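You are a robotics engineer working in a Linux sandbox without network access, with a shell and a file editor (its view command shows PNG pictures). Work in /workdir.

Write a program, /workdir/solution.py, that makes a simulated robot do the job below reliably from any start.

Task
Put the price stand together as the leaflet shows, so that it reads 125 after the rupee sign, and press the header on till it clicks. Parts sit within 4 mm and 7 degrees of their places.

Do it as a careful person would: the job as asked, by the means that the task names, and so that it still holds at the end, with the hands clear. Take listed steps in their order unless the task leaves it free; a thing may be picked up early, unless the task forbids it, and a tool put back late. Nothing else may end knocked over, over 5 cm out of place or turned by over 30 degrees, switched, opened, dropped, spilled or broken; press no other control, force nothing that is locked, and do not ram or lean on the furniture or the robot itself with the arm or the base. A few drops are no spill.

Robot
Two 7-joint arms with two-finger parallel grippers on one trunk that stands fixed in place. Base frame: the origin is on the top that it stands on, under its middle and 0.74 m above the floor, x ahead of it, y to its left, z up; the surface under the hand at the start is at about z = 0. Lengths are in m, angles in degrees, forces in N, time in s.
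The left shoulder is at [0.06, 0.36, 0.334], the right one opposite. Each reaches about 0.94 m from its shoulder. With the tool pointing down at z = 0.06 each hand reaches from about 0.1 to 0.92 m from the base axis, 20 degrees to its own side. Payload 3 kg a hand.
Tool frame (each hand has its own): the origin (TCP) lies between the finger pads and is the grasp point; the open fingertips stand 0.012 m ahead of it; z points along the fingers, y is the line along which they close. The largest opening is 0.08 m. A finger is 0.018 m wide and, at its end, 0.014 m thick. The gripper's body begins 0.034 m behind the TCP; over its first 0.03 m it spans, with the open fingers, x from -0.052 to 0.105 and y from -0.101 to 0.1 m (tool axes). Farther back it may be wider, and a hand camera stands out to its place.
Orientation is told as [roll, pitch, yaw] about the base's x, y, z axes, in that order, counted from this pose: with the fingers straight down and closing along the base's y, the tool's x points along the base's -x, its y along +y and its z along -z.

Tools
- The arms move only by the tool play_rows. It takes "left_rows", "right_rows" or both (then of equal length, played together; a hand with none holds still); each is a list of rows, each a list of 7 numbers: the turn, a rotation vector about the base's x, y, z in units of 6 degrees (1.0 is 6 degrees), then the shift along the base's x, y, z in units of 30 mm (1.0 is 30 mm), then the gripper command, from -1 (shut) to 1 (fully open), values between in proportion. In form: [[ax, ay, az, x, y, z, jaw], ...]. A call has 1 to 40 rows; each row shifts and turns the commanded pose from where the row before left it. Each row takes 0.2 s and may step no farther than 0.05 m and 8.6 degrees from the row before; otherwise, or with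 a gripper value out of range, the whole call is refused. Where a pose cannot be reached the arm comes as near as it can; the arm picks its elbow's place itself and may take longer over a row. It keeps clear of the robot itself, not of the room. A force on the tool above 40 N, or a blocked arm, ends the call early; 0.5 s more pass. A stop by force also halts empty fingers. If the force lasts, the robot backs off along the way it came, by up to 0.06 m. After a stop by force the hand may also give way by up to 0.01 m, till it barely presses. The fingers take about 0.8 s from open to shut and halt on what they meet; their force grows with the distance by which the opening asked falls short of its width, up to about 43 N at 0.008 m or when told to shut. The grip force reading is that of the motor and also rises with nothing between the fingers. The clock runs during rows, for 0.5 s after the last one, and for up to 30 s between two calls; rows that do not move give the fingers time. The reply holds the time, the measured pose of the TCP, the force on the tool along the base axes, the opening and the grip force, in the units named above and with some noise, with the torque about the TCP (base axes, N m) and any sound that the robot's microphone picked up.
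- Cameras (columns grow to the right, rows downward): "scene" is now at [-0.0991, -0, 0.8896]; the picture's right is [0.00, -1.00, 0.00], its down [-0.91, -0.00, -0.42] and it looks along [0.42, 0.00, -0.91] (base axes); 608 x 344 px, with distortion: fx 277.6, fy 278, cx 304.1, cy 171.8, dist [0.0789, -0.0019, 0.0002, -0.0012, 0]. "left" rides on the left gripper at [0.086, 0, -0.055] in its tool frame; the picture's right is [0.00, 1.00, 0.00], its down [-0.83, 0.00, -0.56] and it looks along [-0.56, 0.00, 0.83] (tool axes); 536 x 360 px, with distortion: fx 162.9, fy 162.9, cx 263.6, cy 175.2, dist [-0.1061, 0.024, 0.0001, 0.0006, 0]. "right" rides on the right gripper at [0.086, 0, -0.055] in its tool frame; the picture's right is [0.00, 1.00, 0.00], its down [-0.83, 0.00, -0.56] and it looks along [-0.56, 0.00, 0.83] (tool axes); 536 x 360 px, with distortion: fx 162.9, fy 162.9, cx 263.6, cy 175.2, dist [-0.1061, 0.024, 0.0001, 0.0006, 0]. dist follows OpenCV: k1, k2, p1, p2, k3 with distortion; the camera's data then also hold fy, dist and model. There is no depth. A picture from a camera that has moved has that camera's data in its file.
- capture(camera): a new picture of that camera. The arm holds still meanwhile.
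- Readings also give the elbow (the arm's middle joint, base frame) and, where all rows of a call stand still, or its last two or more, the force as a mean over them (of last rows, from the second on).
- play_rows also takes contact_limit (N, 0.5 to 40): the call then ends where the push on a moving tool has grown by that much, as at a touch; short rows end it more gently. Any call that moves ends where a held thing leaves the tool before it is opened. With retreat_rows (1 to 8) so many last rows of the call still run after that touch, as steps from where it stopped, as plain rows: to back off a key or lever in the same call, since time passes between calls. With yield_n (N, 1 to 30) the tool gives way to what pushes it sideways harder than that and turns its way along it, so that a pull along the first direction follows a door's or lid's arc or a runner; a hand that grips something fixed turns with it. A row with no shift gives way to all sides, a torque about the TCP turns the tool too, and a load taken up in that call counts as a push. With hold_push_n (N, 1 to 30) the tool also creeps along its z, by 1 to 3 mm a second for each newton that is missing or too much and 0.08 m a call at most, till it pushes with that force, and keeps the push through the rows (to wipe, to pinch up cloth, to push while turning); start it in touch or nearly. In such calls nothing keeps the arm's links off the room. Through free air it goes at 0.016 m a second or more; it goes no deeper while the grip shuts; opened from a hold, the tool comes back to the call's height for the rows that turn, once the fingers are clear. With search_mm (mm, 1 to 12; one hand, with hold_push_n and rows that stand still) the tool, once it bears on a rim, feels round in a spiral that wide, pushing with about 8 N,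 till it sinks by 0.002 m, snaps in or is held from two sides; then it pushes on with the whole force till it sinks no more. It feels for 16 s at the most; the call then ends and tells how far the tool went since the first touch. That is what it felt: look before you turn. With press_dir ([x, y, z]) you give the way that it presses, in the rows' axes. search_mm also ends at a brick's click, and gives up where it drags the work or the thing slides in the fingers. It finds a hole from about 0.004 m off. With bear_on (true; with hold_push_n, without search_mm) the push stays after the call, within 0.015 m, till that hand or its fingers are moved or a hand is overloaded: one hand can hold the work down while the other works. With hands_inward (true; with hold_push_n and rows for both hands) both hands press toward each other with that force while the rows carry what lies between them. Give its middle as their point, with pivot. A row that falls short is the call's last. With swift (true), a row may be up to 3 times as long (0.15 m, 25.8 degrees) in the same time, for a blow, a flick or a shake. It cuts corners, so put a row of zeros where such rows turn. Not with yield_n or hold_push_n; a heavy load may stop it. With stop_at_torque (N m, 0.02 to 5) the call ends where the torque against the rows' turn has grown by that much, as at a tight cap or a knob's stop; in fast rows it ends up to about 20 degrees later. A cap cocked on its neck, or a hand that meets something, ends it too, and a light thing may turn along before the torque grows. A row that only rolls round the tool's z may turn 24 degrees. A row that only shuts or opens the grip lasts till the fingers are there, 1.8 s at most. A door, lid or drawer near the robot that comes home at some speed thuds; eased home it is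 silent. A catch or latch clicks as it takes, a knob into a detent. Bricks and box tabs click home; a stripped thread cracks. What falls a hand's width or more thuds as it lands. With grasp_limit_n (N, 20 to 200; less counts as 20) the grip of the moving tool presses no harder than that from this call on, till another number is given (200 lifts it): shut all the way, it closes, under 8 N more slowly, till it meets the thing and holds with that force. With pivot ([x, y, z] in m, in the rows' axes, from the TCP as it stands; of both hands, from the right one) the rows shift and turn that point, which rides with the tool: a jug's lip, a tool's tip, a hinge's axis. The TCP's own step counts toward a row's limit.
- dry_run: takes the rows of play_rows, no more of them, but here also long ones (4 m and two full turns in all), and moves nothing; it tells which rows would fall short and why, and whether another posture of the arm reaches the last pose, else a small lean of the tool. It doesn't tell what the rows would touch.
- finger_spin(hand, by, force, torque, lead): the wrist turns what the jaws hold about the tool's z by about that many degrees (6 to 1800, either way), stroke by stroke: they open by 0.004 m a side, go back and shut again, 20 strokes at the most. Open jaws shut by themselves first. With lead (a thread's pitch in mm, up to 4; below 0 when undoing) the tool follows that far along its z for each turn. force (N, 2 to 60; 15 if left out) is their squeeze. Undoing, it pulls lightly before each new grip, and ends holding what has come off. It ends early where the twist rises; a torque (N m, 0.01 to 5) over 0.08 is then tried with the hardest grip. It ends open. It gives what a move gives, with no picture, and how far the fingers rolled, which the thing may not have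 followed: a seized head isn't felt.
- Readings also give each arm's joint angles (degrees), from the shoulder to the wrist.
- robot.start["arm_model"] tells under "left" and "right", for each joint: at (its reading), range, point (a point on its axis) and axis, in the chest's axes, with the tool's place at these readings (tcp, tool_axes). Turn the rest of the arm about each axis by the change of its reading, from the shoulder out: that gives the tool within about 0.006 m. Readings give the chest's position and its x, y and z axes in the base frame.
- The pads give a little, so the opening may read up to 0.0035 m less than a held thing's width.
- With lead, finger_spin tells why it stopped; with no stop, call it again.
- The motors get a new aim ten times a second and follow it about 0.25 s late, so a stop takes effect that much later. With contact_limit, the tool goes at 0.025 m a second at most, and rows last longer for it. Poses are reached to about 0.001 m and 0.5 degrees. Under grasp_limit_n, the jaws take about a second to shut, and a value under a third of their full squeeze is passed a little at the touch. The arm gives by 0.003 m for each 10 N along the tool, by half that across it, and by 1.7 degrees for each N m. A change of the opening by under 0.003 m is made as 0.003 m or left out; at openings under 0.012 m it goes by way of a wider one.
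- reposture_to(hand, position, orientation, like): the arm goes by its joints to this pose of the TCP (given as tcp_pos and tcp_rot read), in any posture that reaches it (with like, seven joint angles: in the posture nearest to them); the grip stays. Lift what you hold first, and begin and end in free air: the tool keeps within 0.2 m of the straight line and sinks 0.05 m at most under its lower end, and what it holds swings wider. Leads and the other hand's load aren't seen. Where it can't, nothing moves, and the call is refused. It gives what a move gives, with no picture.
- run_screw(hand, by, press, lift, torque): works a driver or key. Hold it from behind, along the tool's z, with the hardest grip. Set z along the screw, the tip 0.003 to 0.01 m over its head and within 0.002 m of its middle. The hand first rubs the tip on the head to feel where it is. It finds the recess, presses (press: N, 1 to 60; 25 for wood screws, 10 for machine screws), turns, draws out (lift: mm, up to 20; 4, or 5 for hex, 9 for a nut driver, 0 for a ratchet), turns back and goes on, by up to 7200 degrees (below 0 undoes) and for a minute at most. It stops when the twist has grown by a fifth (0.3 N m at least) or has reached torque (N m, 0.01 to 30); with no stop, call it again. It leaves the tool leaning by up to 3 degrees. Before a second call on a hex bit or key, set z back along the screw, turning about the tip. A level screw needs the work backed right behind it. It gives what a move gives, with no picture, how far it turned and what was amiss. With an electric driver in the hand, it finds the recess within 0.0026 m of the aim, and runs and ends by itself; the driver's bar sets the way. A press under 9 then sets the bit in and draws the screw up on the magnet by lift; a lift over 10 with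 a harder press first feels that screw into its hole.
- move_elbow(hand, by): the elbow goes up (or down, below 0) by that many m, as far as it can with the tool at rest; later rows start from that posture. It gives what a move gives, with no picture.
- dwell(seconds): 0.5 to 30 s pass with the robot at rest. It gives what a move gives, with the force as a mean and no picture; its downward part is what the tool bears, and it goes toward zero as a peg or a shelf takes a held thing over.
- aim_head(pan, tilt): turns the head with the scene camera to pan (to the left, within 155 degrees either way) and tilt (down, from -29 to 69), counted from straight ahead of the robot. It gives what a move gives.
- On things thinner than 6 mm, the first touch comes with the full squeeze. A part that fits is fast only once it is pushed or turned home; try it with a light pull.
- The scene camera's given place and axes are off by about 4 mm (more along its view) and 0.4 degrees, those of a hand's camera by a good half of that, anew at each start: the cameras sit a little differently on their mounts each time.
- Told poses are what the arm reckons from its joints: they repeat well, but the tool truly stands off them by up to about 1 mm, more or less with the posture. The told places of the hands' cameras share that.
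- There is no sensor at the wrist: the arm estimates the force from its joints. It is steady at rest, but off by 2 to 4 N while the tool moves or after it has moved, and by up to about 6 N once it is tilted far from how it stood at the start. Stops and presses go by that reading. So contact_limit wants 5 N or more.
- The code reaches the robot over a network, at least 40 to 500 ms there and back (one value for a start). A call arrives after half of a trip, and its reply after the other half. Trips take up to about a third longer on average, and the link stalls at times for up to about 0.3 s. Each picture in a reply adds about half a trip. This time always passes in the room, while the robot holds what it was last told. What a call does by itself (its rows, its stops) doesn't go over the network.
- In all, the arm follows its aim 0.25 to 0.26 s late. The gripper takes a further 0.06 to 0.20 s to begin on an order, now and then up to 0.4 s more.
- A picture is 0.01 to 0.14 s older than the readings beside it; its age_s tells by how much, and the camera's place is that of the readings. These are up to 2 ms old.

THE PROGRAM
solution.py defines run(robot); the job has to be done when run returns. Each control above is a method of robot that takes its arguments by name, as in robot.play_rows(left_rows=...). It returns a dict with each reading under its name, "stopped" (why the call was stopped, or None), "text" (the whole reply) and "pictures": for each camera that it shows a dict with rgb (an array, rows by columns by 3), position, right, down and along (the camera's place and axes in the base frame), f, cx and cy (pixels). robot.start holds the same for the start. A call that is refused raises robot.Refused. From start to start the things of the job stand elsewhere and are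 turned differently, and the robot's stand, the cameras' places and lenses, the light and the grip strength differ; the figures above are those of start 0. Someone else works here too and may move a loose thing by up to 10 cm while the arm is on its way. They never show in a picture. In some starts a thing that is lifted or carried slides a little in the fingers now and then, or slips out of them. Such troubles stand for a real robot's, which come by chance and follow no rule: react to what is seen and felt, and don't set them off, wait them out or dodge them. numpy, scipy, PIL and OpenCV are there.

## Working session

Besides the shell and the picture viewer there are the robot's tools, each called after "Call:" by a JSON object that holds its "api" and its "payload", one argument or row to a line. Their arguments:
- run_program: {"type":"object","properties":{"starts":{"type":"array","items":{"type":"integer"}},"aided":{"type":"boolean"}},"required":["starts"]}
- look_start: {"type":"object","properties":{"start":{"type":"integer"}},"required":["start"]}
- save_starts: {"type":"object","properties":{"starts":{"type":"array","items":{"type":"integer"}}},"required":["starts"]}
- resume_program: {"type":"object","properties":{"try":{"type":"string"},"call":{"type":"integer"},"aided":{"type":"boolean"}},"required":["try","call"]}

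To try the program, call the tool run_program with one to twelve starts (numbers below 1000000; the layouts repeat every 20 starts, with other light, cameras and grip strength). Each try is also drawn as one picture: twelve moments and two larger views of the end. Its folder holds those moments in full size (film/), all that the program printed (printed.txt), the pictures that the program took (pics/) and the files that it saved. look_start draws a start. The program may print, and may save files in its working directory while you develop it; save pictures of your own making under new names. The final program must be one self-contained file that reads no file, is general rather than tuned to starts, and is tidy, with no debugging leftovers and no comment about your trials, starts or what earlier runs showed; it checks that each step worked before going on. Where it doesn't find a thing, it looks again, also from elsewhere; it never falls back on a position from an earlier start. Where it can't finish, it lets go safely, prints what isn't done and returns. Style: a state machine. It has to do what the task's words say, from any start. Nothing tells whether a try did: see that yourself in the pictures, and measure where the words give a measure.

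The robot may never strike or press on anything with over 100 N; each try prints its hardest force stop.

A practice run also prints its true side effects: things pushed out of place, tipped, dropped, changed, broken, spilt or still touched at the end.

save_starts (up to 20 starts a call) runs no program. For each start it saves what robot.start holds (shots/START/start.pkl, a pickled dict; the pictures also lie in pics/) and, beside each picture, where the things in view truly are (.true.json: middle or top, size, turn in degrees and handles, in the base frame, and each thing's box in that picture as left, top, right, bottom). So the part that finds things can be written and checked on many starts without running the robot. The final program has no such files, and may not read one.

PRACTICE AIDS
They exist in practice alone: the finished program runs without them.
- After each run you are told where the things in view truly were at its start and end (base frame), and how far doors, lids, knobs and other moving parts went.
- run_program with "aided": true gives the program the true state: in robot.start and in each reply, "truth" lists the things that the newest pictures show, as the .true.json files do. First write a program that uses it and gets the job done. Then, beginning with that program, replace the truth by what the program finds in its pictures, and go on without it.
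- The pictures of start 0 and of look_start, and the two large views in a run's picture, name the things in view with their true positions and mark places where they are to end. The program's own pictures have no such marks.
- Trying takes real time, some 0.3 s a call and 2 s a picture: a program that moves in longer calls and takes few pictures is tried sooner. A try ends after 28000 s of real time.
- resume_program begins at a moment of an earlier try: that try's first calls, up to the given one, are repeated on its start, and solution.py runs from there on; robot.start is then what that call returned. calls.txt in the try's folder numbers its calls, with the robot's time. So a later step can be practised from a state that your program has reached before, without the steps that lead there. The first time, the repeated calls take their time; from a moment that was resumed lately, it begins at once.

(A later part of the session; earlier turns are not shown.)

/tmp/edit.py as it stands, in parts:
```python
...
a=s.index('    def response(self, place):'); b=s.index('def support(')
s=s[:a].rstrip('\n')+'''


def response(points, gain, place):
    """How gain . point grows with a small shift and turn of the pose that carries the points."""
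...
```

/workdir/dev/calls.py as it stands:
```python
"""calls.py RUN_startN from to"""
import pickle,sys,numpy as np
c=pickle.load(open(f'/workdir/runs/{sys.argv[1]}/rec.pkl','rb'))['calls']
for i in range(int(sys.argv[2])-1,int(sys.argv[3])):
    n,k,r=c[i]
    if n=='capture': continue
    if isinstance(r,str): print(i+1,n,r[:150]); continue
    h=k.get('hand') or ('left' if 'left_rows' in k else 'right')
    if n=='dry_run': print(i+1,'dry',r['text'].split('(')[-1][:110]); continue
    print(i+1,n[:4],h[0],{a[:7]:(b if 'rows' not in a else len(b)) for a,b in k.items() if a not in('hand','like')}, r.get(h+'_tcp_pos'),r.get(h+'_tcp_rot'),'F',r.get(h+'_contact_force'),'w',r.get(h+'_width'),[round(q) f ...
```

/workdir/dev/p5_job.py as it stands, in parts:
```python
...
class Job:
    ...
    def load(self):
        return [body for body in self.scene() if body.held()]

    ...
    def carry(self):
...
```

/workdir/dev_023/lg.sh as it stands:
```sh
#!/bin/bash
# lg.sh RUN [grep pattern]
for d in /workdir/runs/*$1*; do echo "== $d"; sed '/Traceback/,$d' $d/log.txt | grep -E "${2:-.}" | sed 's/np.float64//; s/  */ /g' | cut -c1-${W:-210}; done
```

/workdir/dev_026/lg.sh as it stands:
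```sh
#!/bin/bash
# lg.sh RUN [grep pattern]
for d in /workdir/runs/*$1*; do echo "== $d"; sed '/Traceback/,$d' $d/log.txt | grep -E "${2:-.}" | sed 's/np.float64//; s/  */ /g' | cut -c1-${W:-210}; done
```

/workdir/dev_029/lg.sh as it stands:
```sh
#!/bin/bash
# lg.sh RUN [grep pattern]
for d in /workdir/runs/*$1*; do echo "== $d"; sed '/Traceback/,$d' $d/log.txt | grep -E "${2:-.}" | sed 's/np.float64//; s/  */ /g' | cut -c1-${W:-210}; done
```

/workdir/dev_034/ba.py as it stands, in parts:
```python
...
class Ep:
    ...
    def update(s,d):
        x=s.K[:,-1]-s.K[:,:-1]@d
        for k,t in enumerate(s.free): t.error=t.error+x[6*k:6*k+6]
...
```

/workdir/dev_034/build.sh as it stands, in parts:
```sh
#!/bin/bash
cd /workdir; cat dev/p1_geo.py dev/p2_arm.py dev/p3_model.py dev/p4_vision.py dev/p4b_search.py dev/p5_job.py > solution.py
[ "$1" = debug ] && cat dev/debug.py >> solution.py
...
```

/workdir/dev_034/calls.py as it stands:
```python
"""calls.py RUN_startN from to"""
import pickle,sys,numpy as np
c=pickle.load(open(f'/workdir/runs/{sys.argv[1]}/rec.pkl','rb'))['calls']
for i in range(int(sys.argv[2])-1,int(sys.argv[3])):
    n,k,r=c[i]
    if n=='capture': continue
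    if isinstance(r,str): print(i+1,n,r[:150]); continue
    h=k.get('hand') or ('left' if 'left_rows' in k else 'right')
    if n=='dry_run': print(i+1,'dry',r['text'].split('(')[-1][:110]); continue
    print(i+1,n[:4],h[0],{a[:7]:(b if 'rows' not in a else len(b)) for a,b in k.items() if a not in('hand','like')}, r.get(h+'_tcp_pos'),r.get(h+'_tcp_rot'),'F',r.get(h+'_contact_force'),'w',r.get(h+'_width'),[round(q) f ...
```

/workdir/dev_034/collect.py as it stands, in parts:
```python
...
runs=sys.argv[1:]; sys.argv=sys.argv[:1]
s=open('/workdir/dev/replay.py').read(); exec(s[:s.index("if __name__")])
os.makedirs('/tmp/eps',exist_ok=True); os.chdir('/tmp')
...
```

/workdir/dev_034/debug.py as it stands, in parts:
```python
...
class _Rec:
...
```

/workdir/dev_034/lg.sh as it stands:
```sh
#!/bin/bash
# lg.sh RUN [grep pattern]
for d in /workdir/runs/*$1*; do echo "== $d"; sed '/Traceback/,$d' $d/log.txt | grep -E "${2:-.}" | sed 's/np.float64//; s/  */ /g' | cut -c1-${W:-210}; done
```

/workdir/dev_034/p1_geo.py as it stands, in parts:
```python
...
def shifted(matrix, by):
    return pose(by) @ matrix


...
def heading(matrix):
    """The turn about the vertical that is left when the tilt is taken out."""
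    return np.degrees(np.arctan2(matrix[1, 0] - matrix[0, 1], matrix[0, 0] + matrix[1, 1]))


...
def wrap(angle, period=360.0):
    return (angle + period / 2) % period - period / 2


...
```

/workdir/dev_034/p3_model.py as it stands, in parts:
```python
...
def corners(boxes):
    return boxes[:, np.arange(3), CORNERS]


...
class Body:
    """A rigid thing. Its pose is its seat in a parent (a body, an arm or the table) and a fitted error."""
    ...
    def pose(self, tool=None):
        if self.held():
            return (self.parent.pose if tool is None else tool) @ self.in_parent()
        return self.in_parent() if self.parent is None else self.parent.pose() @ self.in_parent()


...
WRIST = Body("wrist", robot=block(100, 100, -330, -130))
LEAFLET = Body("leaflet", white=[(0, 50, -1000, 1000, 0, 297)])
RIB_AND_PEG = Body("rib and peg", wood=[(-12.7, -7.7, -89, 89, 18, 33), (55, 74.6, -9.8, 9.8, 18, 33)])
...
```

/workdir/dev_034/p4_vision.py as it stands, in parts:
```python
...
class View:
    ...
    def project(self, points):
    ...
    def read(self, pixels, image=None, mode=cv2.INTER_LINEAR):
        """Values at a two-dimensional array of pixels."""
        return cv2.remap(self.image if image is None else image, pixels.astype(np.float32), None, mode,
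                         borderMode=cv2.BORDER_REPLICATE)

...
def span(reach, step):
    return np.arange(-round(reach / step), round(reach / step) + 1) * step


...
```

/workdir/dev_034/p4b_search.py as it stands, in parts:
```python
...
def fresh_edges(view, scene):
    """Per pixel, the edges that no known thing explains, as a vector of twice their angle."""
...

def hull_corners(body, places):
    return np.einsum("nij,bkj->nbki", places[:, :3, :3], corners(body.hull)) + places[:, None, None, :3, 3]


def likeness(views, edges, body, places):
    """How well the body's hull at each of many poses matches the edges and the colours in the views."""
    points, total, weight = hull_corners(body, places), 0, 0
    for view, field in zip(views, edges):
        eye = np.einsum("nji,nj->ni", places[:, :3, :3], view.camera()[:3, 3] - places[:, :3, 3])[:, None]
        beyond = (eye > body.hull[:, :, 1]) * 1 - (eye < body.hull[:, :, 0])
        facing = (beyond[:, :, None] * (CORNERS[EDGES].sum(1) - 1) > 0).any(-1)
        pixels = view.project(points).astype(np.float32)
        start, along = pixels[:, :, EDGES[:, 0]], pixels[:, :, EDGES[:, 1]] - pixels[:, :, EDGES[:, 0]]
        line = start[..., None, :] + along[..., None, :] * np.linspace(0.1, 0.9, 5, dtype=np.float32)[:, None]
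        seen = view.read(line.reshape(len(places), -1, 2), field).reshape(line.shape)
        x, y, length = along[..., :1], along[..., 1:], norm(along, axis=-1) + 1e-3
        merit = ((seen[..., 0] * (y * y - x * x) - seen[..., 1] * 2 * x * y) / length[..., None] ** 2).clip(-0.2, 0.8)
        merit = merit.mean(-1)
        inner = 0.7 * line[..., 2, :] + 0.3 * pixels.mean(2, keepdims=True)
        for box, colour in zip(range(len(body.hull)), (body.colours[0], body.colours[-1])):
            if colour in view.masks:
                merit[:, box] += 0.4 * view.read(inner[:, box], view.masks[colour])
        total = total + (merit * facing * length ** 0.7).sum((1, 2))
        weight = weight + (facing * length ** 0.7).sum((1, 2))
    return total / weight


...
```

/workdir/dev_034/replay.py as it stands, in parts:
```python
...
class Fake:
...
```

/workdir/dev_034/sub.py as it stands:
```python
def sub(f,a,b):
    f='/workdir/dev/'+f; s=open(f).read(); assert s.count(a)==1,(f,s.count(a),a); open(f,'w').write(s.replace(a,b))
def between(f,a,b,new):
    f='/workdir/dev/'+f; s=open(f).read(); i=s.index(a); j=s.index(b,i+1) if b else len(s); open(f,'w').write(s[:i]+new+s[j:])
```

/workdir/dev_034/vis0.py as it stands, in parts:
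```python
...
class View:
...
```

Call:
{"api": "run_program", "payload": {
  "starts": [142,182,187,193],
  "aided": true
}}

```text
start 142: the program ran to its end; ended at 772 s after 533 calls; force stops 7, the hardest at 62 N; side effects: none; picture: runs/035_start142/film.png
truly, at the start (base frame, m): price stand foot middle [0.226, 0.0, 0.023], turned 168.0 degrees; square stem middle [0.164, 0.261, 0.049], turned -93.0 degrees; price frame middle [0.296, 0.255, 0.057], turned -93.0 degrees; rupee sign tile middle [0.178, -0.209, 0.043], turned -91.0 degrees; figure one tile middle [0.248, -0.273, 0.065], turned -91.0 degrees; figure two tile middle [0.249, -0.145, 0.065], turned -91.0 degrees; figure five tile middle [0.179, -0.145, 0.043], turned -91.0 degrees; offer header middle [0.222, 0.258, 0.053], turned -93.0 degrees; price stand leaflet middle [0.473, -0.008, 0.133], turned -94.0 degrees; figure three tile middle [0.248, -0.209, 0.065], turned -91.0 degrees; tile holder middle [0.213, -0.209, 0.02], turned -91.0 degrees; figure seven tile middle [0.178, -0.273, 0.043], turned -91.0 degrees; parts holder middle [0.232, 0.258, 0.017], turned -93.0 degrees
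truly, at the end (base frame, m): price stand foot middle [0.227, 0.0, 0.023], turned 168.0 degrees; square stem middle [0.227, 0.0, 0.057], turned -101.0 degrees; price frame middle [0.227, 0.0, 0.118], turned -100.0 degrees; rupee sign tile middle [0.178, -0.209, 0.043], turned -91.0 degrees; figure one tile middle [0.248, -0.273, 0.065], turned -91.0 degrees; figure two tile middle [0.249, -0.145, 0.065], turned -91.0 degrees; figure five tile middle [0.179, -0.145, 0.043], turned -91.0 degrees; offer header middle [0.425, 0.018, 0.006], turned 90.0 degrees; price stand leaflet middle [0.554, -0.01, 0.133], turned -90.0 degrees; parts holder middle [0.272, 0.257, 0.017], turned -93.0 degrees; figure three tile middle [0.248, -0.209, 0.065], turned -91.0 degrees
Not done: header (getting clear did not succeed)

start 182: the program ran to its end; ended at 670 s after 433 calls; force stops 0; side effects: none; picture: runs/035_start182/film.png
truly, at the start (base frame, m): price stand foot middle [0.226, 0.0, 0.023], turned 168.0 degrees; square stem middle [0.164, 0.261, 0.049], turned -93.0 degrees; price frame middle [0.296, 0.255, 0.057], turned -93.0 degrees; rupee sign tile middle [0.178, -0.209, 0.043], turned -91.0 degrees; figure one tile middle [0.248, -0.273, 0.065], turned -91.0 degrees; figure two tile middle [0.249, -0.145, 0.065], turned -91.0 degrees; figure five tile middle [0.179, -0.145, 0.043], turned -91.0 degrees; offer header middle [0.222, 0.258, 0.053], turned -93.0 degrees; price stand leaflet middle [0.473, -0.008, 0.133], turned -94.0 degrees; figure three tile middle [0.248, -0.209, 0.065], turned -91.0 degrees; parts holder middle [0.232, 0.258, 0.017], turned -93.0 degrees; tile holder middle [0.213, -0.209, 0.02], turned -91.0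 degrees; figure seven tile middle [0.178, -0.273, 0.043], turned -91.0 degrees
truly, at the end (base frame, m): price stand foot middle [0.226, 0.0, 0.023], turned 168.0 degrees; square stem middle [0.226, 0.0, 0.057], turned -102.0 degrees; price frame middle [0.226, 0.0, 0.118], turned -102.0 degrees; rupee sign tile middle [0.178, -0.209, 0.043], turned -91.0 degrees; figure one tile middle [0.248, -0.273, 0.065], turned -91.0 degrees; figure two tile middle [0.249, -0.145, 0.065], turned -91.0 degrees; figure five tile middle [0.179, -0.145, 0.043], turned -91.0 degrees; offer header middle [0.226, 0.0, 0.192], turned -102.0 degrees; figure three tile middle [0.248, -0.209, 0.065], turned -91.0 degrees; price stand leaflet middle [0.475, -0.009, 0.133], turned -94.0 degrees; tile holder middle [0.213, -0.209, 0.02], turned -91.0 degrees; parts holder middle [0.27, 0.258, 0.017], turned -92.0 degrees

start 187: the program ran to its end; ended at 274 s after 222 calls; force stops 0; side effects: stand frame was dropped, not set down; stand header was dropped, not set down; picture: runs/035_start187/film.png
truly, at the start (base frame, m): price stand foot middle [0.314, 0.045, 0.023], turned -75.0 degrees; square stem middle [0.262, 0.305, 0.049], turned -90.0 degrees; price frame middle [0.395, 0.305, 0.057], turned -90.0 degrees; rupee sign tile middle [0.293, -0.161, 0.043], turned -89.0 degrees; figure one tile middle [0.364, -0.224, 0.065], turned -89.0 degrees; figure two tile middle [0.361, -0.096, 0.065], turned -89.0 degrees; figure five tile middle [0.291, -0.097, 0.043], turned -89.0 degrees; offer header middle [0.32, 0.305, 0.053], turned -90.0 degrees; price stand leaflet middle [0.588, 0.018, 0.133], turned -83.0 degrees; figure three tile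 middle [0.363, -0.16, 0.065], turned -89.0 degrees; parts holder middle [0.33, 0.305, 0.017], turned -90.0 degrees; tile holder middle [0.328, -0.16, 0.02], turned -89.0 degrees; figure seven tile middle [0.294, -0.225, 0.043], turned -89.0 degrees
truly, at the end (base frame, m): price stand foot middle [0.314, 0.045, 0.023], turned -75.0 degrees; square stem middle [0.314, 0.045, 0.057], turned -165.0 degrees; price frame middle [0.314, 0.045, 0.118], turned -75.0 degrees; rupee sign tile middle [0.293, -0.161, 0.043], turned -89.0 degrees; figure one tile middle [0.364, -0.224, 0.065], turned -89.0 degrees; figure two tile middle [0.361, -0.096, 0.065], turned -89.0 degrees; figure five tile middle [0.291, -0.097, 0.043], turned -89.0 degrees; offer header middle [0.314, 0.045, 0.192], turned -75.0 degrees; figure three tile middle [0.363, -0.16, 0.065], turned -89.0 degrees; tile holder middle [0.328, -0.16, 0.02], turned -89.0 degrees; figure seven tile middle [0.294, -0.225, 0.043], turned -89.0 degrees; price stand leaflet middle [0.588, 0.018, 0.133], turned -83.0 degrees; parts holder middle [0.327, 0.305, 0.017], turned -90.0 degrees

start 193: the program ran to its end; ended at 673 s after 449 calls; force stops 1, the hardest at 40 N; side effects: none; picture: runs/035_start193/film.png
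truly, at the start (base frame, m): price stand foot middle [0.327, -0.042, 0.023], turned -137.0 degrees; square stem middle [0.266, 0.216, 0.049], turned -100.0 degrees; price frame middle [0.397, 0.193, 0.057], turned -100.0 degrees; rupee sign tile middle [0.275, -0.259, 0.043], turned -94.0 degrees; figure one tile middle [0.34, -0.328, 0.065], turned -94.0 degrees; figure two tile middle [0.349, -0.2, 0.065], turned -94.0 degrees; figure five tile middle [0.279, -0.195, 0.043], turned -94.0 degrees; offer header middle [0.323, 0.206, 0.053], turned -100.0 degrees; price stand leaflet middle [0.587, 0.043, 0.133], turned -95.0 degrees; figure three tile middle [0.344, -0.264, 0.065], turned -94.0 degrees; tile holder middle [0.309, -0.262, 0.02], turned -94.0 degrees; figure seven tile middle [0.27, -0.323, 0.043], turned -94.0 degrees; parts holder middle [0.333, 0.204, 0.017], turned -100.0 degrees
truly, at the end (base frame, m): price stand foot middle [0.327, -0.042, 0.023], turned -137.0 degrees; square stem middle [0.327, -0.042, 0.057], turned -47.0 degrees; price frame middle [0.327, -0.042, 0.118], turned -137.0 degrees; rupee sign tile middle [0.275, -0.259, 0.043], turned -94.0 degrees; figure one tile middle [0.34, -0.328, 0.065], turned -94.0 degrees; figure two tile middle [0.356, -0.201, 0.065], turned -94.0 degrees; figure five tile middle [0.279, -0.195, 0.043], turned -94.0 degrees; offer header middle [0.327, -0.042, 0.192], turned -137.0 degrees; figure three tile middle [0.344, -0.264, 0.065], turned -94.0 degrees; parts holder middle [0.332, 0.204, 0.017], turned -100.0 degrees; price stand leaflet middle [0.609, 0.042, 0.133], turned -91.0 degrees; tile holder middle [0.31, -0.262, 0.02], turned -94.0 degrees; figure seven tile middle [0.27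, -0.323, 0.043], turned -94.0 degrees
```

```bash
cd /workdir; cat dev/rl.sh; dev/rl.sh 035 2>&1 | cut -c1-230 | head -150
```

```text
#!/bin/bash
# rl.sh RUN: the recovery story, short
W=${W:-150} /workdir/dev/lg.sh $1 'DROP|DRAG|TAKE|LAY|found|plan|hold |!!|ways|CLEAR|slide |BACK|SWAP|GIVE|Error|SLIDE|elbow' | grep -v 'heard: \(thud\|snap\)$' | sed -E 's/^ ?([0-9]+) [0-9.]+ /\1 /; s/play_rows //; s/ hand out of reach, approached as far as the arm can//; s/the arm would //; s/[]['"'"']//g'
== /workdir/runs/035_start142
20 SWAP_ARMS stem l 
49 plan r stem None
50 plan r stem c0.3  0. 0. 73. y90 l0 90>90
51 plan r header c1.0  0. -40. 50. y90 l0 0>0
65 slide parts holder 42. 0. 0. True 41. 0. 0.
75 plan r stem c0.0  0. 0. 73. y90 l0 90>90
112 plan r frame c0.1  0. 0. 68. y90 l0 0>0
125 DROP frame
146 found q0.96 398. 297.8 23.1 tilt 116 up1 truth (0.398, 0.298, 0.024, 117)
147 plan r frame c1.8 -6. 0. 8. y0 l82 0>0
147 TAKE_UP frame r 
157 hold True -1.4 -0.1 -4.7 -0.2 -0.3 -0.1 w30.2
164 TAKE_OVER frame l 
165 plan l frame c0.6  0. 0. 68. y-90 l0 0>0
175 hold True -0. 0.4 -0.3 0. -0.1 -0.1 w14.0
179 !! move_elbow {hand: right, by: 0.3} right: row 1
179 elbow r -0.03 -0.55 0.58 -0.05 -0.39 0.64
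205 SWAP_ARMS header l 
221 plan r header c0.0  0. 0. 50. y90 l0 0>0
233 !! {} STOP stopped in row 4 (right hand): the held thing left the tool; the commanded pose is now the measured one
254 found q0.97 310. 247. 31.1 tilt 78 up1 truth (0.31, 0.247, 0.032, 78)
254 DRAG header r 
257 ways 0, -13, -1, -26, -2, -49, 4, 89
288 found q0.94 308.4 234.5 31.1 tilt 78 up1 truth (0.309, 0.235, 0.031, 79)
288 DRAG header r 
290 ways 0, -13, -1, -26, 4, 89, 2, 49
321 found q0.93 307.3 222.4 31.1 tilt 79 up1 truth (0.307, 0.222, 0.031, 79)
322 plan r header c1.0 -10. -74. 35. y90 l0 0>0
322 TAKE_UP header r 
332 hold True -0.9 0.2 -0.3 0. 0.1 0.1 w69.0
336 !! {} STOP heard: thud, thud | stopped in row 3 (right hand): the held thing left the tool; the commanded pose is now the measured
356 found q0.84 346.5 19.5 14.4 tilt 87 up1 truth (0.345, 0.018, 0.006, 96)
356 DRAG header r 
376 ways 89, -4, 75, -48, 79, 41, 49, -2
387 !! {hold_push_n: 8, press_dir: 0, 0, -1} STOP stopped in row 31 (right hand): the force on the tool passed its limit at 42 N
407 found q0.99 375.7 18. 5.2 tilt 97 up1 truth (0.376, 0.017, 0.006, 96)
407 DRAG header r 
407 ways 89, -4, 75, -48, 79, 41, 26, -1
418 !! {hold_push_n: 8, press_dir: 0, 0, -1} STOP stopped in row 36 (right hand): the force on the tool passed its limit at 44 N
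438 found q0.97 423.9 18. 4.8 tilt 98 up1 truth (0.424, 0.018, 0.006, 96)
438 DRAG header r 
438 ways 89, -4, 75, -48, 79, 41, 41, -79
449 !! {hold_push_n: 8, press_dir: 0, 0, -1} STOP stopped in row 9 (right hand): the force on the tool passed its limit at 40 N 
465 !! {} STOP stopped in row 3 (right hand): the force on the tool passed its limit at 40 N (the readings are from after the stop); t
465 BACK_OFF header r 
486 !! {} STOP stopped in row 8 (right hand): the force on the tool passed its limit at 62 N (the readings are from after the stop); t
486 BACK_OFF header r 
509 !! {} STOP stopped in row 5 (right hand): the force on the tool passed its limit at 41 N (the readings are from after the stop); t
509 BACK_OFF header r 
532 !! {} STOP stopped in row 3 (right hand): the force on the tool passed its limit at 42 N (the readings are from after the stop); t
532 BACK_OFF header r 
532 GIVE_UP header r 
== /workdir/runs/035_start182
20 SWAP_ARMS stem l 
49 plan r stem None
50 plan r stem c0.3  0. 0. 73. y90 l0 90>90
51 plan r header c1.0  0. -40. 50. y90 l0 0>0
65 slide parts holder 42. 0. 0. True 42. -0. 0.
75 plan r stem c0.1  0. 0. 73. y90 l0 90>90
115 plan r frame c0.1  0. 0. 68. y90 l0 0>0
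128 DROP frame
148 found q0.97 413.3 264.6 18.8 tilt 94 up1 truth (0.413, 0.266, 0.019, 94)
148 SWAP_ARMS frame r 
164 plan l frame c0.5 -6. 0. 8. y0 l90 0>0
164 TAKE_UP frame l 
174 hold True  0.4 -0.4 -0.6 0.1 0.1 -0.2 w29.9
181 TAKE_OVER frame r 
182 plan r frame c0.4  0. 0. 68. y90 l0 0>0
191 hold True -0.6 -0. 0.2 0.3 -0.1 0.2 w14.0
228 plan r header c0.0  0. 0. 50. y90 l0 0>0
241 DROP header
262 found q0.95 302.4 266.7 31.  tilt 78 up1 truth (0.303, 0.268, 0.031, 80)
262 DRAG header r 
262 ways 4, 89, 2, 49, 1, 26, 0, 13
293 found q0.95 304.8 355.8 24.  tilt 95 up1 truth (0.305, 0.357, 0.024, 96)
293 DRAG header r 
294 ways 2, 49, 4, 89, 0, 13, 1, 26
313 SWAP_ARMS header r 
328 SWAP_ARMS header l 
361 found q0.90 309.5 405.2 18.5 tilt 95 up1 truth (0.309, 0.406, 0.019, 96)
361 SWAP_ARMS header r 
377 plan l header c1.9 -12. 74. 35. y-90 l0 0>0
377 TAKE_UP header l 
387 hold True  0.1 -0.3 -2.2 0.1 -0. 0.2 w68.9
390 !! move_elbow {hand: left, by: 0.3} left: row 1
390 elbow l -0.14 0.45 0.58 -0.08 0.29 0.62
395 TAKE_OVER header r 
396 plan r header c2.4  0. 0. 50. y90 l0 0>0
405 hold True  0.1 -0.4 -0.5 0.3 0.1 0.  w3.9
426 !! {contact_limit: 25} STOP heard: snap | stopped in row 13 (right hand): touch
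== /workdir/runs/035_start187
20 SWAP_ARMS stem l 
36 plan r stem c0.4  0. 0. 73. y90 l0 90>0
75 plan r frame c0.4  0. 0. 68. y90 l0 0>0
88 DROP frame
109 plan r frame c0.4  0. 0. 68. y90 l0 0>0
148 plan r header c0.2  0. 0. 50. y90 l0 0>0
163 DROP header
185 plan r header c0.2  0. 0. 50. y90 l0 0>0
215 !! {contact_limit: 25} STOP heard: snap | stopped in row 14 (right hand): touch
== /workdir/runs/035_start193
20 SWAP_ARMS stem l 
36 plan r stem c0.1  0. 0. 73. y90 l0 0>0
50 !! {} STOP heard: thud | stopped in row 10 (right hand): the held thing left the tool; the commanded pose is now the measured one
70 found q0.93 279.1 -27.8 22.3 tilt 90 up1 truth (0.28, -0.028, 0.024, 90)
70 DRAG stem r 
100 ways -88, 15, -84, -30, -68, 57, -49, 8
131 found q0.74 205.7 -13.4 8.2 tilt 89 up1 truth (0.207, -0.013, 0.01, 90)
132 plan r stem c0.8 -8. 0. 30. y-180 l-90 0>0
132 TAKE_UP stem r 
142 hold True  0.2 -0.4 -3.5 0.1 -0.1 -0.1 w20.0
146 !! {} STOP heard: thud, thud | stopped in row 10 (right hand): the held thing left the tool; the commanded pose is now the measure
149 !! move_elbow {hand: right, by: 0.3} right: row 1
149 elbow r -0.15 -0.32 0.58 -0.12 -0.4 0.6 
167 found q0.87 435.6 -83.8 8.5 tilt 90 up1 truth (0.436, -0.084, 0.01, 90)
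168 plan r stem c0.0 -8. 0. 30. y0 l90 0>0
168 TAKE_UP stem r 
171 !! {} STOP stopped in row 7 (right hand): the force on the tool passed its limit at 40 N (the readings are from after the stop); t
171 BACK_OFF stem r 
181 SWAP_ARMS stem r 
197 plan l stem c0.8 -8. 0. 30. y-180 l-90 0>0
197 TAKE_UP stem l 
207 hold True  0.4 0.6 -0.8 0.1 0.3 0.2 w19.2
214 TAKE_OVER stem r 
215 plan r stem c1.3  0. 0. 73. y90 l16 90>90
226 hold True 0.3 0.5 1.8 0.1 0.2 0.3 w20.0
247 !! {hold_push_n: 10, search_mm: 3, press_dir: 0, 0, -1} STOP the right tool went since the first touch: 0.0015, -0.0013, 
256 plan r frame c0.2  0. 0. 68. y90 l0 0>0
273 DROP frame
294 found q0.97 453.6 137.9 19.8 tilt 110 up1 truth (0.455, 0.137, 0.02, 111)
295 plan r frame c1.0 -6. 0. 8. y0 l82 0>0
295 TAKE_UP frame r 
305 hold True -2.2 -0.1 -5.4 -0. -0.3 -0.  w30.0
312 TAKE_OVER frame l 
313 plan l frame c0.9  0. 0. 68. y-90 l0 0>0
326 hold True -0.6 0. 1.4 0.2 0.2 -0.1 w14.0
359 SWAP_ARMS header l 
375 plan r header c0.2  0. 0. 50. y90 l0 0>0
389 DROP header
411 plan r header c0.2  0. 0. 50. y90 l0 0>0
442 !! {contact_limit: 25} STOP heard: snap | stopped in row 14 (right hand): touch
```

```bash
cd /workdir; ls shots | head -30 | tr '\n' ' '; python - <<'EOF'
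import json,glob,numpy as np
for s in range(20):
    fs=glob.glob(f'/workdir/shots/{s}/**/*.true.json',recursive=True)
    T={}
    for f in fs:
        t=json.load(open(f))
        for x in (t['things'] if isinstance(t,dict) else t): T[x['name']]=x
    if s==0: print(T['price stand leaflet'])
    try:
        L=T['price stand leaflet']; r=[T[n]['centre'] for n in ('price stand foot','parts holder','tile holder')]
        print(s,L['centre'],L['yaw'],'dx',np.round([L['centre'][0]-c[0] for c in r],3),'dy',np.round([L['centre'][1]-c[1] for c in r],3))
    except KeyError as e: print(s,'no',e)
EOF
python dev/calls.py 035_start142 331 337;  python dev/calls.py 035_start142 380 388; python dev/calls.py 035_start193 140 147; python dev/calls.py 035_start193 168 172
```

```text
0 1 10 11 12 13 14 15 16 17 18 19 2 3 4 5 6 7 8 9 {'name': 'price stand leaflet', 'centre': [0.502, 0.031, 0.133], 'size': [0.42, 0.193, 0.265], 'yaw': -90.0, 'tilt': 0, 'foot_top_z': [0.0, 0.265], 'box': [-93, 37, 297, 273]}
0 [0.502, 0.031, 0.133] -90.0 dx [0.209 0.221 0.233] dy [ 0.002 -0.246  0.25 ]
1 [0.582, 0.102, 0.133] -91.0 dx [0.302 0.25  0.266] dy [ 0.023 -0.227  0.264]
2 [0.473, -0.008, 0.133] -94.0 dx [0.247 0.241 0.26 ] dy [-0.008 -0.266  0.201]
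3 [0.587, 0.153, 0.133] -81.0 dx [0.231 0.253 0.271] dy [ 0.055 -0.15   0.317]
4 [0.559, 0.112, 0.133] -94.0 dx [0.257 0.228 0.234] dy [ 0.085 -0.189  0.317]
5 [0.531, 0.049, 0.133] -91.0 dx [0.242 0.246 0.266] dy [-0.01  -0.284  0.207]
6 no 'tile holder'
7 [0.588, 0.018, 0.133] -83.0 dx [0.274 0.258 0.26 ] dy [-0.027 -0.287  0.178]
8 [0.566, -0.057, 0.133] -90.0 dx [0.263 0.237 0.24 ] dy [-0.025 -0.307  0.198]
9 [0.583, 0.22, 0.133] -84.0 dx [0.32  0.257 0.253] dy [ 0.12  -0.129  0.325]
10 [0.58, 0.2, 0.133] -86.0 dx [0.219 0.248 0.255] dy [ 0.092 -0.203  0.307]
11 [0.536, 0.003, 0.133] -93.0 dx [0.29  0.261 0.284] dy [-0.022 -0.266  0.217]
12 [0.514, -0.014, 0.133] -90.0 dx [0.285 0.236 0.234] dy [-0.022 -0.274  0.194]
13 [0.587, 0.043, 0.133] -95.0 dx [0.26  0.254 0.277] dy [ 0.085 -0.161  0.305]
14 [0.526, 0.114, 0.133] -93.0 dx [0.231 0.242 0.256] dy [ 0.063 -0.184  0.277]
15 [0.485, 0.057, 0.133] -97.0 dx [0.287 0.259 0.268] dy [ 0.03  -0.216  0.263]
16 [0.563, -0.04, 0.133] -91.0 dx [0.254 0.236 0.235] dy [-0.008 -0.272  0.22 ]
17 [0.583, 0.134, 0.133] -98.0 dx [0.297 0.255 0.284] dy [ 0.071 -0.17   0.298]
18 no 'parts holder'
19 [0.514, 0.102, 0.133] -85.0 dx [0.299 0.239 0.245] dy [ 0.045 -0.168  0.316]
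331 play r {'right_r': 11, 'contact': 6} [0.3073, 0.1485, 0.0403] [-11.0, -0.1, 92.1] F [2.4, 0.1, 1.8] w 0.08  stopped in row 10 (right hand): the force on the tool change
332 play r {'right_r': 1} [0.307, 0.1485, 0.0404] [-11.0, -0.1, 92.2] F [2.1, 0.4, 0.8] w 0.069  
333 play r {'right_r': 5} [0.307, 0.1485, 0.0655] [-11.0, 0.0, 92.2] F [0.0, 1.0, -1.3] w 0.0688  
334 play r {'right_r': 7} [0.307, 0.1482, 0.3002] [-10.9, 0.0, 92.1] F [1.1, 0.2, -1.4] w 0.0688  
335 play r {'right_r': 8} [0.2273, -0.0183, 0.3795] [-11.0, -0.1, 92.1] F [0.5, 2.6, -0.2] w 0.0688  
336 play r {'right_r': 22} [0.2625, -0.0819, 0.3776] [-9.3, 0.4, 103.1] F [0.3, 0.5, 0.7] w 0.0078  stopped in row 3 (right hand): the held thing left the tool;
337 play r {'right_r': 1} [0.2627, -0.082, 0.3773] [-9.3, 0.5, 103.0] F [1.3, 1.0, 0.1] w 0.02  
380 play r {'right_r': 7} [0.3616, 0.0454, 0.088] [-0.2, 0.0, 150.1] F [1.3, -0.7, 1.1] w 0.0601  
382 play r {'right_r': 2} [0.3459, 0.0192, 0.0637] [-0.3, 0.0, 149.7] F [1.1, 1.2, 0.9] w 0.0601  
384 play r {'right_r': 1} [0.3461, 0.0193, 0.0637] [-0.2, 0.0, 149.6] F [1.0, 1.1, 0.9] w 0.0  
385 play r {'right_r': 7, 'contact': 8} [0.3484, 0.0195, 0.0324] [5.1, -7.3, 149.9] F [-0.3, -1.0, 2.7] w 0.0  
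386 play r {'right_r': 25, 'contact': 6} [0.3475, 0.0189, 0.0242] [5.2, -7.5, 149.9] F [0.2, 0.5, 0.6] w 0.0  stopped in row 10 (right hand): the force on the tool change
387 play r {'right_r': 36, 'hold_pu': 8, 'press_d': [0, 0, -1]} [0.4046, 0.0201, 0.0261] [2.7, -1.5, 147.7] F [1.2, 0.9, 0.6] w 0.0  stopped in row 31 (right hand): the force on the tool passed
388 play r {'right_r': 5} [0.4043, 0.0202, 0.0652] [3.2, -3.0, 148.2] F [0.6, -1.2, -0.5] w 0.0  
140 play r {'right_r': 7, 'contact': 8} [0.2128, -0.0022, 0.0219] [1.5, -1.4, 56.8] F [0.3, 0.2, 0.9] w 0.032  
141 play r {'right_r': 11, 'contact': 6} [0.2132, -0.0029, 0.0133] [1.5, -1.4, 56.8] F [1.1, 0.5, 1.1] w 0.032  stopped in row 11 (right hand): the force on the tool change
142 play r {'right_r': 1} [0.2132, -0.0029, 0.0133] [1.5, -1.4, 56.8] F [1.2, 0.4, 0.5] w 0.02  
143 play r {'right_r': 5} [0.2129, -0.0028, 0.0382] [1.5, -1.4, 56.8] F [0.1, 0.5, 1.4] w 0.02  
144 play r {'right_r': 8} [0.2127, -0.0021, 0.3001] [1.7, -1.3, 57.1] F [-0.2, -1.3, 0.7] w 0.02  
145 play r {'right_r': 4} [0.2095, -0.0109, 0.3794] [1.6, -1.3, 57.0] F [-0.2, -0.7, 0.7] w 0.02  
146 play r {'right_r': 35} [0.3049, -0.168, 0.3764] [1.5, -0.1, -9.5] F [-0.8, 0.5, 0.8] w 0.0  stopped in row 10 (right hand): the held thing left the tool
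147 play r {'right_r': 1} [0.3047, -0.1678, 0.3763] [1.4, -0.1, -9.4] F [-0.6, 0.3, 0.9] w 0.036  
168 dry every row is in reach
169 play r {'right_r': 11} [0.4369, -0.0951, 0.2988] [0.8, 0.2, 92.7] F [0.3, 0.2, 0.8] w 0.06  
171 play r {'right_r': 7} [0.466, -0.0929, 0.0904] [0.0, 0.2, 93.0] F [-0.2, 1.0, -0.7] w 0.06  stopped in row 7 (right hand): the force on the tool passed 
172 play r {'right_r': 3} [0.4659, -0.0929, 0.1208] [0.1, 0.2, 93.0] F [0.0, 0.8, 0.1] w 0.06  
```

View /workdir/runs/035_start142/film.png

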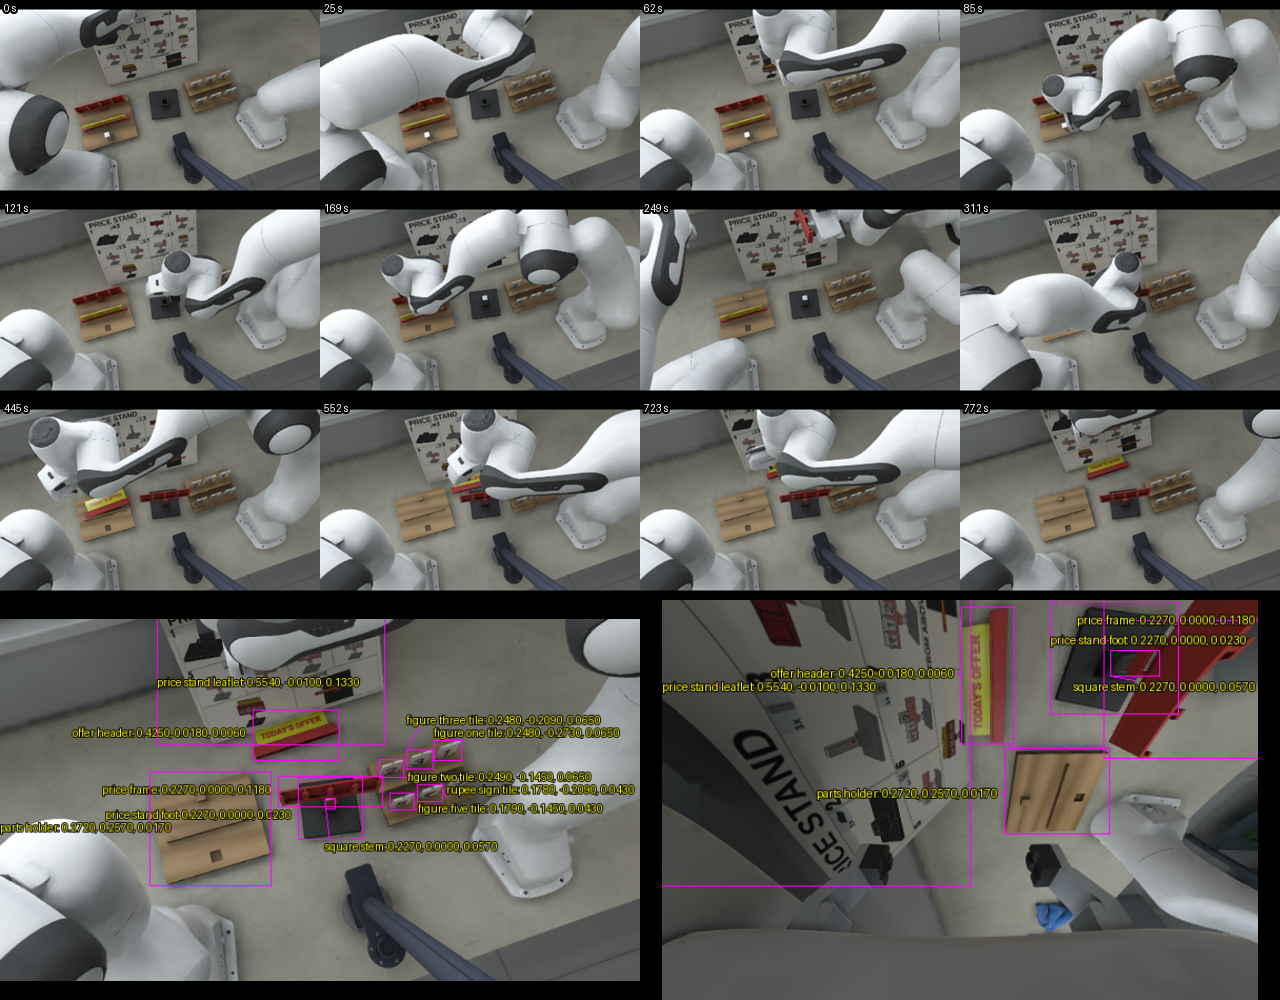

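```bash
cd /workdir; cat dev/replay.py; cat dev/stray2.py | head -60
```

```text
"""replay.py RUN [calls at which to draw the fit ...]: feeds the recorded replies to the present code"""
import sys,os,pickle,glob
src=''.join(open(f'/workdir/dev/{f}.py').read() for f in('p1_geo','p2_arm','p3_model','p4_vision','p4b_search','p5_job','debug'))
open('/tmp/src.py','w').write(src); exec(compile(src,'/tmp/src.py','exec'))
o=open('/workdir/dev/off.py').read(); exec(o[o.index('def overlay'):])
class Done(BaseException): pass
class Fake:
    replay=True
    class Refused(Exception): pass
    def __init__(s,run,stop=1e9):
        f=sorted(glob.glob(f'/workdir/runs/*{run}*/rec.pkl'))[-1]; s.pics=sorted(glob.glob(f[:-7]+'pics/*.png'),key=lambda n:int(os.path.basename(n).split('_')[0])); s.pics=[p for p in s.pics if not os.path.basename(p).startswith('000_')]
        d=pickle.load(open(f,'rb')); s.start=d['start']; s.calls=d['calls']; s.i=0; s.stop=stop
    def __getattr__(s,name):
        def call(**kw):
            if s.i>=min(len(s.calls),s.stop): raise Done
            j=s.i
            if name=='capture':
                while j<len(s.calls) and s.calls[j][0]!='capture': j+=1
                if j>=len(s.calls): raise Done
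            elif s.calls[j][0]!=name:
                if name=='dry_run': return dict(text='every row is in reach')
                while s.calls[j][0]=='dry_run': j+=1
                if s.calls[j][0]!=name: return s.last
            s.i=j+1; r=s.calls[j][2]
            if isinstance(r,str): raise s.Refused(r)
            if name=='capture':
                k=sum(c[0]=='capture' for c in s.calls[:j]); rgb=cv2.imread(s.pics[k])[...,::-1].copy(); cam,p=list(r['pictures'].items())[0]
                assert int(rgb.sum())==p['rgb'],(k,s.pics[k]); r=dict(r,pictures={cam:dict(p,rgb=rgb)})
            if 'left_width' in r: s.last=r
            return r
        return call
if __name__=='__main__':
    at=[int(a) for a in sys.argv[2:]]; F=Fake(sys.argv[1],max(at)+1 if at else 1e9); ims=[]; os.chdir('/tmp')
    def hook(job,roots):
        if F.i in at: ims.extend(overlay(v,job.scene(),job.scene())[:,270:-270] for v in job.views[-3:])
    _HOOK=hook
    try: run(F)
    except Done: pass
    if ims: sheet(ims,3)
"""offline: find each dropped part, then list the grips"""
import sys,os; flt=sys.argv[1:]; __name__='m'
exec(open('/workdir/dev/stray.py').read())
class R: pass
r=R(); r.start=pickle.load(open('/workdir/shots/0/start.pkl','rb'))
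cache=pickle.load(open('/tmp/found.pkl','rb')) if os.path.exists('/tmp/found.pkl') else {}
def show(p): return p and 'c%.1f %s'%(p.cost,(p.grip[:3,3]*1e3).round())
for tag,d,views,scene,earlier in cases(flt):
    j=Job(r); views[0].arm.shoulder=j.arm.shoulder; name=d['name']
    for tile,n in zip(j.tiles,['5','rupee','7','2','3','1']): tile.name=n; j.parts[n]=tile
    for b in j.bodies:
        P=d['scene'].get(b.name)
        if b in j.roots: b.put(None,P,ON_TABLE)
        else: b.put(None if P is None else j.board,None if P is None else inv(d['scene']['parts holder'])@P,IN_HOLDER)
    j.todo=[name]; part=j.part; near=pose(d['at'],heading(d['home']))@pose((0,0,-0.066)); t=time.time()
    if tag not in cache:
        for scatter,_ in SEARCHES[:2]:
            q,P=find_fallen(views,part,j.scene()+earlier,near,scatter); print('q%.2f'%q,end=' ')
            if q>part.least_support+0.15: break
            P=None
        cache[tag]=P; pickle.dump(cache,open('/tmp/found.pkl','wb'))
    P=cache[tag]
    if P is None: print(tag,'not found'); continue
    part.put(None,P,ASTRAY); c=carry(P,[0,0,part.height/2]); tr=d['truth'][NAMES[name]]
    print('%-11s'%tag,(c*1e3).round(),(c-tr['centre'])*1e3,'t%d/%d up%d'%(np.degrees(np.arccos(P[2,2])),tr['tilt'],-P[2,0]>0),end=' ')
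    earlier.append(make(name)); earlier[-1].put(None,P,ASTRAY)
    for n in ORDER[:ORDER.index(name)]: j.parts[n].put(j.kinds[n].carrier,j.kinds[n].seat,IN_SOCKET)
    for arm,other in((j.arm,j.idle),(j.idle,j.arm)):
        part.put(None,P,ASTRAY); j.other_hand=[]
        a=next(j.plans(arm,part,j.kind),None); b=next(j.plans(arm,part,LYING[name]),None); c=None
        if b:
            T=arm.offering(b.grip)[1]; part.put(None,T@inv(b.grip),ASTRAY); j.other_hand=[make_hand(),make_fingers(LYING[name].thickness)]
            for s in j.other_hand: s.put(None,T,ASTRAY)
            c=next(j.plans(other,part,j.kind),None)
        print('|',arm.side[0].upper(),'top',show(a),'side',show(b),'take',show(c),end=' ')
    print('%.0fs'%(time.time()-t),flush=True)
```

```bash
cd /workdir; cat > /tmp/e.py <<'EOF'
exec(open('/workdir/dev/sub.py').read())
sub('p4b_search.py','''def hull_corners(body, places):''','''def agreement(view, edges, pixels, along):
    """How well the pictured edges run in these directions at these pixels."""
    seen = view.read(pixels.reshape(len(pixels), -1, 2), edges).reshape(pixels.shape)
    x, y = along[..., 0], along[..., 1]
    return ((seen[..., 0] * (y * y - x * x) - seen[..., 1] * 2 * x * y) / (x * x + y * y + 1e-6)).clip(-0.2, 0.8)


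def find_leaflet(views, scene, nearest):
    """The pose of the leaflet, which stands somewhere behind the nearest one; None if the views do not show it."""
    ends = corners(LEAFLET.boxes)[0, [0, 1, 3, 2, 0]]
    rim = np.vstack([np.linspace(start, end, 16) for start, end in zip(ends, ends[1:])])
    shifts = np.array(list(itertools.product(np.arange(0, 0.15, 0.005), span(0.3, 0.008), [0])))
    edges = [3 * cv2.GaussianBlur(fresh_edges(view, scene), (0, 0), 3) for view in views]
    best, found = 0.0, None
    for yaw in span(12, 2):
        place, scores = nearest @ pose(pitch=-LEAFLET_LEAN) @ pose(yaw=yaw, pitch=LEAFLET_LEAN), 0
        for view, field in zip(views, edges):
            pixels = view.project(carry(place, rim) + shifts[:, None])
            scores = scores + agreement(view, field, pixels[:, 1:], np.diff(pixels, axis=1)).sum(1)
        if scores.max() > best:
            best, found = scores.max(), shifted(place, shifts[scores.argmax()])
    return found, best


def hull_corners(body, places):''')
between('p4b_search.py','''        seen = view.read(line.reshape(''','''        inner = 0.7''','''        merit, length = agreement(view, field, line, along[..., None, :]).mean(-1), norm(along, axis=-1) + 1e-3
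''')
sub('p3_model.py','''LEAFLET = Body("leaflet", white=[(0, 50, -1000, 1000, 0, 297)])''','''LEAFLET, LEAFLET_LEAN = Body("leaflet", white=[(0, 50, -210, 210, 0, 297)]), 27''')
EOF
cat dev/sub.py; python /tmp/e.py; sed -n '/^def likeness/,/^def best_unlike/p' dev/p4b_search.py
cat > dev/leaf.py <<'EOF'
"""offline: find the leaflet in the views of each recorded search"""
import sys,time; runs=sys.argv[1:]; __name__='m'
exec(open('/workdir/dev/replay.py').read().split("if __name__")[0])
os.chdir('/tmp')
for run_ in runs:
    F=Fake(run_); rec=_Rec(F); j=Job(rec); arms={a.side:a for a in (j.arm,j.idle)}
    log=open(glob.glob(f'/workdir/runs/{run_}/log.txt')[0]).read().splitlines()
    idx=[i for i,c in enumerate(F.calls) if c[0]=='capture']
    for at in [int(l.split()[0]) for l in log if 'found q' in l][:4]:
        mine=[i for i in idx if i<at][-6:]; views=[]; T={}
        for i in mine:
            r=F.calls[i][2]; cam,p=list(r['pictures'].items())[0]
            views.append(View(arms[cam],dict(p,rgb=cv2.imread(F.pics[idx.index(i)])[...,::-1].copy())))
        for i in idx:
            if i<at:
                t=F.calls[i][2]['truth']; T.update({x['name']:x for x in (t['things'] if isinstance(t,dict) else t)})
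        L=T['price stand leaflet']; x=np.median([T[n]['centre'][0] for n in('price stand foot','parts holder','tile holder') if n in T])+0.1
        t0=time.time(); P,s=find_leaflet(views,[],pose((x,0,0),pitch=27))
        c=carry(P@pose(pitch=-27),(0.0965,0,0.133))
        print(run_,at,'s%.0f'%s,((c-L['centre'])*1e3).round(),'%.0f'%wrap(heading(P)-L['yaw']-90,90),'hand',views[-1].told_tool[:2,3],'%.1fs'%(time.time()-t0),flush=True)
EOF
python dev/leaf.py 035_start142 035_start182 035_start193 034_start140 034_start143 034_start145 034_start149 034_start158 034_start171 034_start155 033_start146
```

```text
def sub(f,a,b):
    f='/workdir/dev/'+f; s=open(f).read(); assert s.count(a)==1,(f,s.count(a),a); open(f,'w').write(s.replace(a,b))
def between(f,a,b,new):
    f='/workdir/dev/'+f; s=open(f).read(); i=s.index(a); j=s.index(b,i+1) if b else len(s); open(f,'w').write(s[:i]+new+s[j:])
def likeness(views, edges, body, places):
    """How well the body's hull at each of many poses matches the edges and the colours in the views."""
    points, total, weight = hull_corners(body, places), 0, 0
    for view, field in zip(views, edges):
        eye = np.einsum("nji,nj->ni", places[:, :3, :3], view.camera()[:3, 3] - places[:, :3, 3])[:, None]
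        beyond = (eye > body.hull[:, :, 1]) * 1 - (eye < body.hull[:, :, 0])
        facing = (beyond[:, :, None] * (CORNERS[EDGES].sum(1) - 1) > 0).any(-1)
        pixels = view.project(points).astype(np.float32)
        start, along = pixels[:, :, EDGES[:, 0]], pixels[:, :, EDGES[:, 1]] - pixels[:, :, EDGES[:, 0]]
        line = start[..., None, :] + along[..., None, :] * np.linspace(0.1, 0.9, 5, dtype=np.float32)[:, None]
        merit, length = agreement(view, field, line, along[..., None, :]).mean(-1), norm(along, axis=-1) + 1e-3
        inner = 0.7 * line[..., 2, :] + 0.3 * pixels.mean(2, keepdims=True)
        for box, colour in zip(range(len(body.hull)), (body.colours[0], body.colours[-1])):
            if colour in view.masks:
                merit[:, box] += 0.4 * view.read(inner[:, box], view.masks[colour])
        total = total + (merit * facing * length ** 0.7).sum((1, 2))
        weight = weight + (facing * length ** 0.7).sum((1, 2))
    return total / weight


def best_unlike(body, places, scores, count, apart):
035_start142 146 s121 [10. -6. -0.] 1 hand [0.37 0.26] 0.7s
035_start142 254 s99 [ 4. -1. -0.] -1 hand [0.3  0.27] 0.7s
035_start142 288 s98 [ 4. -1. -0.] -1 hand [0.31 0.24] 0.7s
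035_start142 321 s96 [ 4. -1. -0.] -1 hand [0.3  0.23] 0.7s
035_start182 148 s118 [ 7. -6. -0.] 0 hand [0.37 0.26] 0.7s
035_start182 262 s95 [ 2. -1. -0.] -2 hand [0.3  0.27] 0.7s
035_start182 293 s72 [  7. -14.  -0.] 0 hand [0.3  0.37] 0.7s
035_start182 361 s88 [ 2. -1. -0.] -2 hand [0.3  0.32] 0.7s
035_start193 70 s108 [ 1. 11. -0.] -1 hand [ 0.35 -0.01] 0.7s
035_start193 131 s60 [11. -2. -0.] 1 hand [0.24 0.03] 0.7s
035_start193 167 s115 [ 3.  3. -0.] -2 hand [ 0.38 -0.16] 0.7s
035_start193 294 s108 [ 4.  7. -0.] -3 hand [0.43 0.19] 0.6s
034_start140 104 s107 [ 4.  3. -0.] 0 hand [0.38 0.3 ] 0.7s
034_start140 220 s89 [ 4.  3. -0.] 0 hand [0.31 0.29] 0.6s
034_start140 255 s91 [ 4.  3. -0.] 0 hand [0.33 0.34] 0.7s
034_start143 141 s83 [-58. -18.  -0.] -18 hand [0.43 0.3 ] 0.7s
034_start143 191 s113 [ 9.  3. -0.] -3 hand [0.48 0.28] 0.7s
034_start145 147 s103 [ 7.  0. -0.] 2 hand [0.38 0.35] 0.7s
034_start145 296 s89 [ 6.  5. -0.] 0 hand [0.35 0.36] 0.7s
034_start145 339 s87 [ 6.  5. -0.] 0 hand [0.32 0.32] 0.7s
034_start149 116 s100 [ 5.  0. -0.] -3 hand [0.42 0.33] 0.7s
034_start149 225 s102 [ 6.  4. -0.] -1 hand [0.35 0.36] 0.7s
034_start149 256 s98 [ 6.  4. -0.] -1 hand [0.38 0.36] 0.7s
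034_start149 288 s93 [ 1. -1. -0.] 1 hand [0.35 0.31] 0.7s
034_start158 105 s93 [ 7. -3. -0.] 1 hand [0.33 0.25] 0.7s
034_start158 217 s75 [ 3.  5. -0.] 1 hand [0.27 0.25] 0.7s
034_start158 257 s97 [ 3.  5. -0.] 1 hand [0.28 0.2 ] 0.7s
034_start171 106 s105 [ 2. -2. -0.] -1 hand [0.37 0.3 ] 0.7s
034_start171 249 s84 [ 7. -2. -0.] -1 hand [0.3  0.28] 0.7s
034_start171 281 s84 [-3.  2. -0.] 1 hand [0.33 0.3 ] 0.7s
034_start171 312 s69 [ 2. -2. -0.] -1 hand [0.3  0.38] 0.7s
034_start155 158 s126 [ 7.  0. -0.] -2 hand [0.36 0.28] 0.7s
033_start146 70 s80 [ 3. -4. -0.] 2 hand [0.28 0.27] 0.7s
033_start146 196 s108 [ 6. -3. -0.] -1 hand [0.38 0.27] 0.7s
033_start146 307 s91 [ 5.  0. -0.] 1 hand [0.31 0.27] 0.7s
033_start146 343 s92 [ 5. -8. -0.] 1 hand [0.32 0.3 ] 0.7s
```

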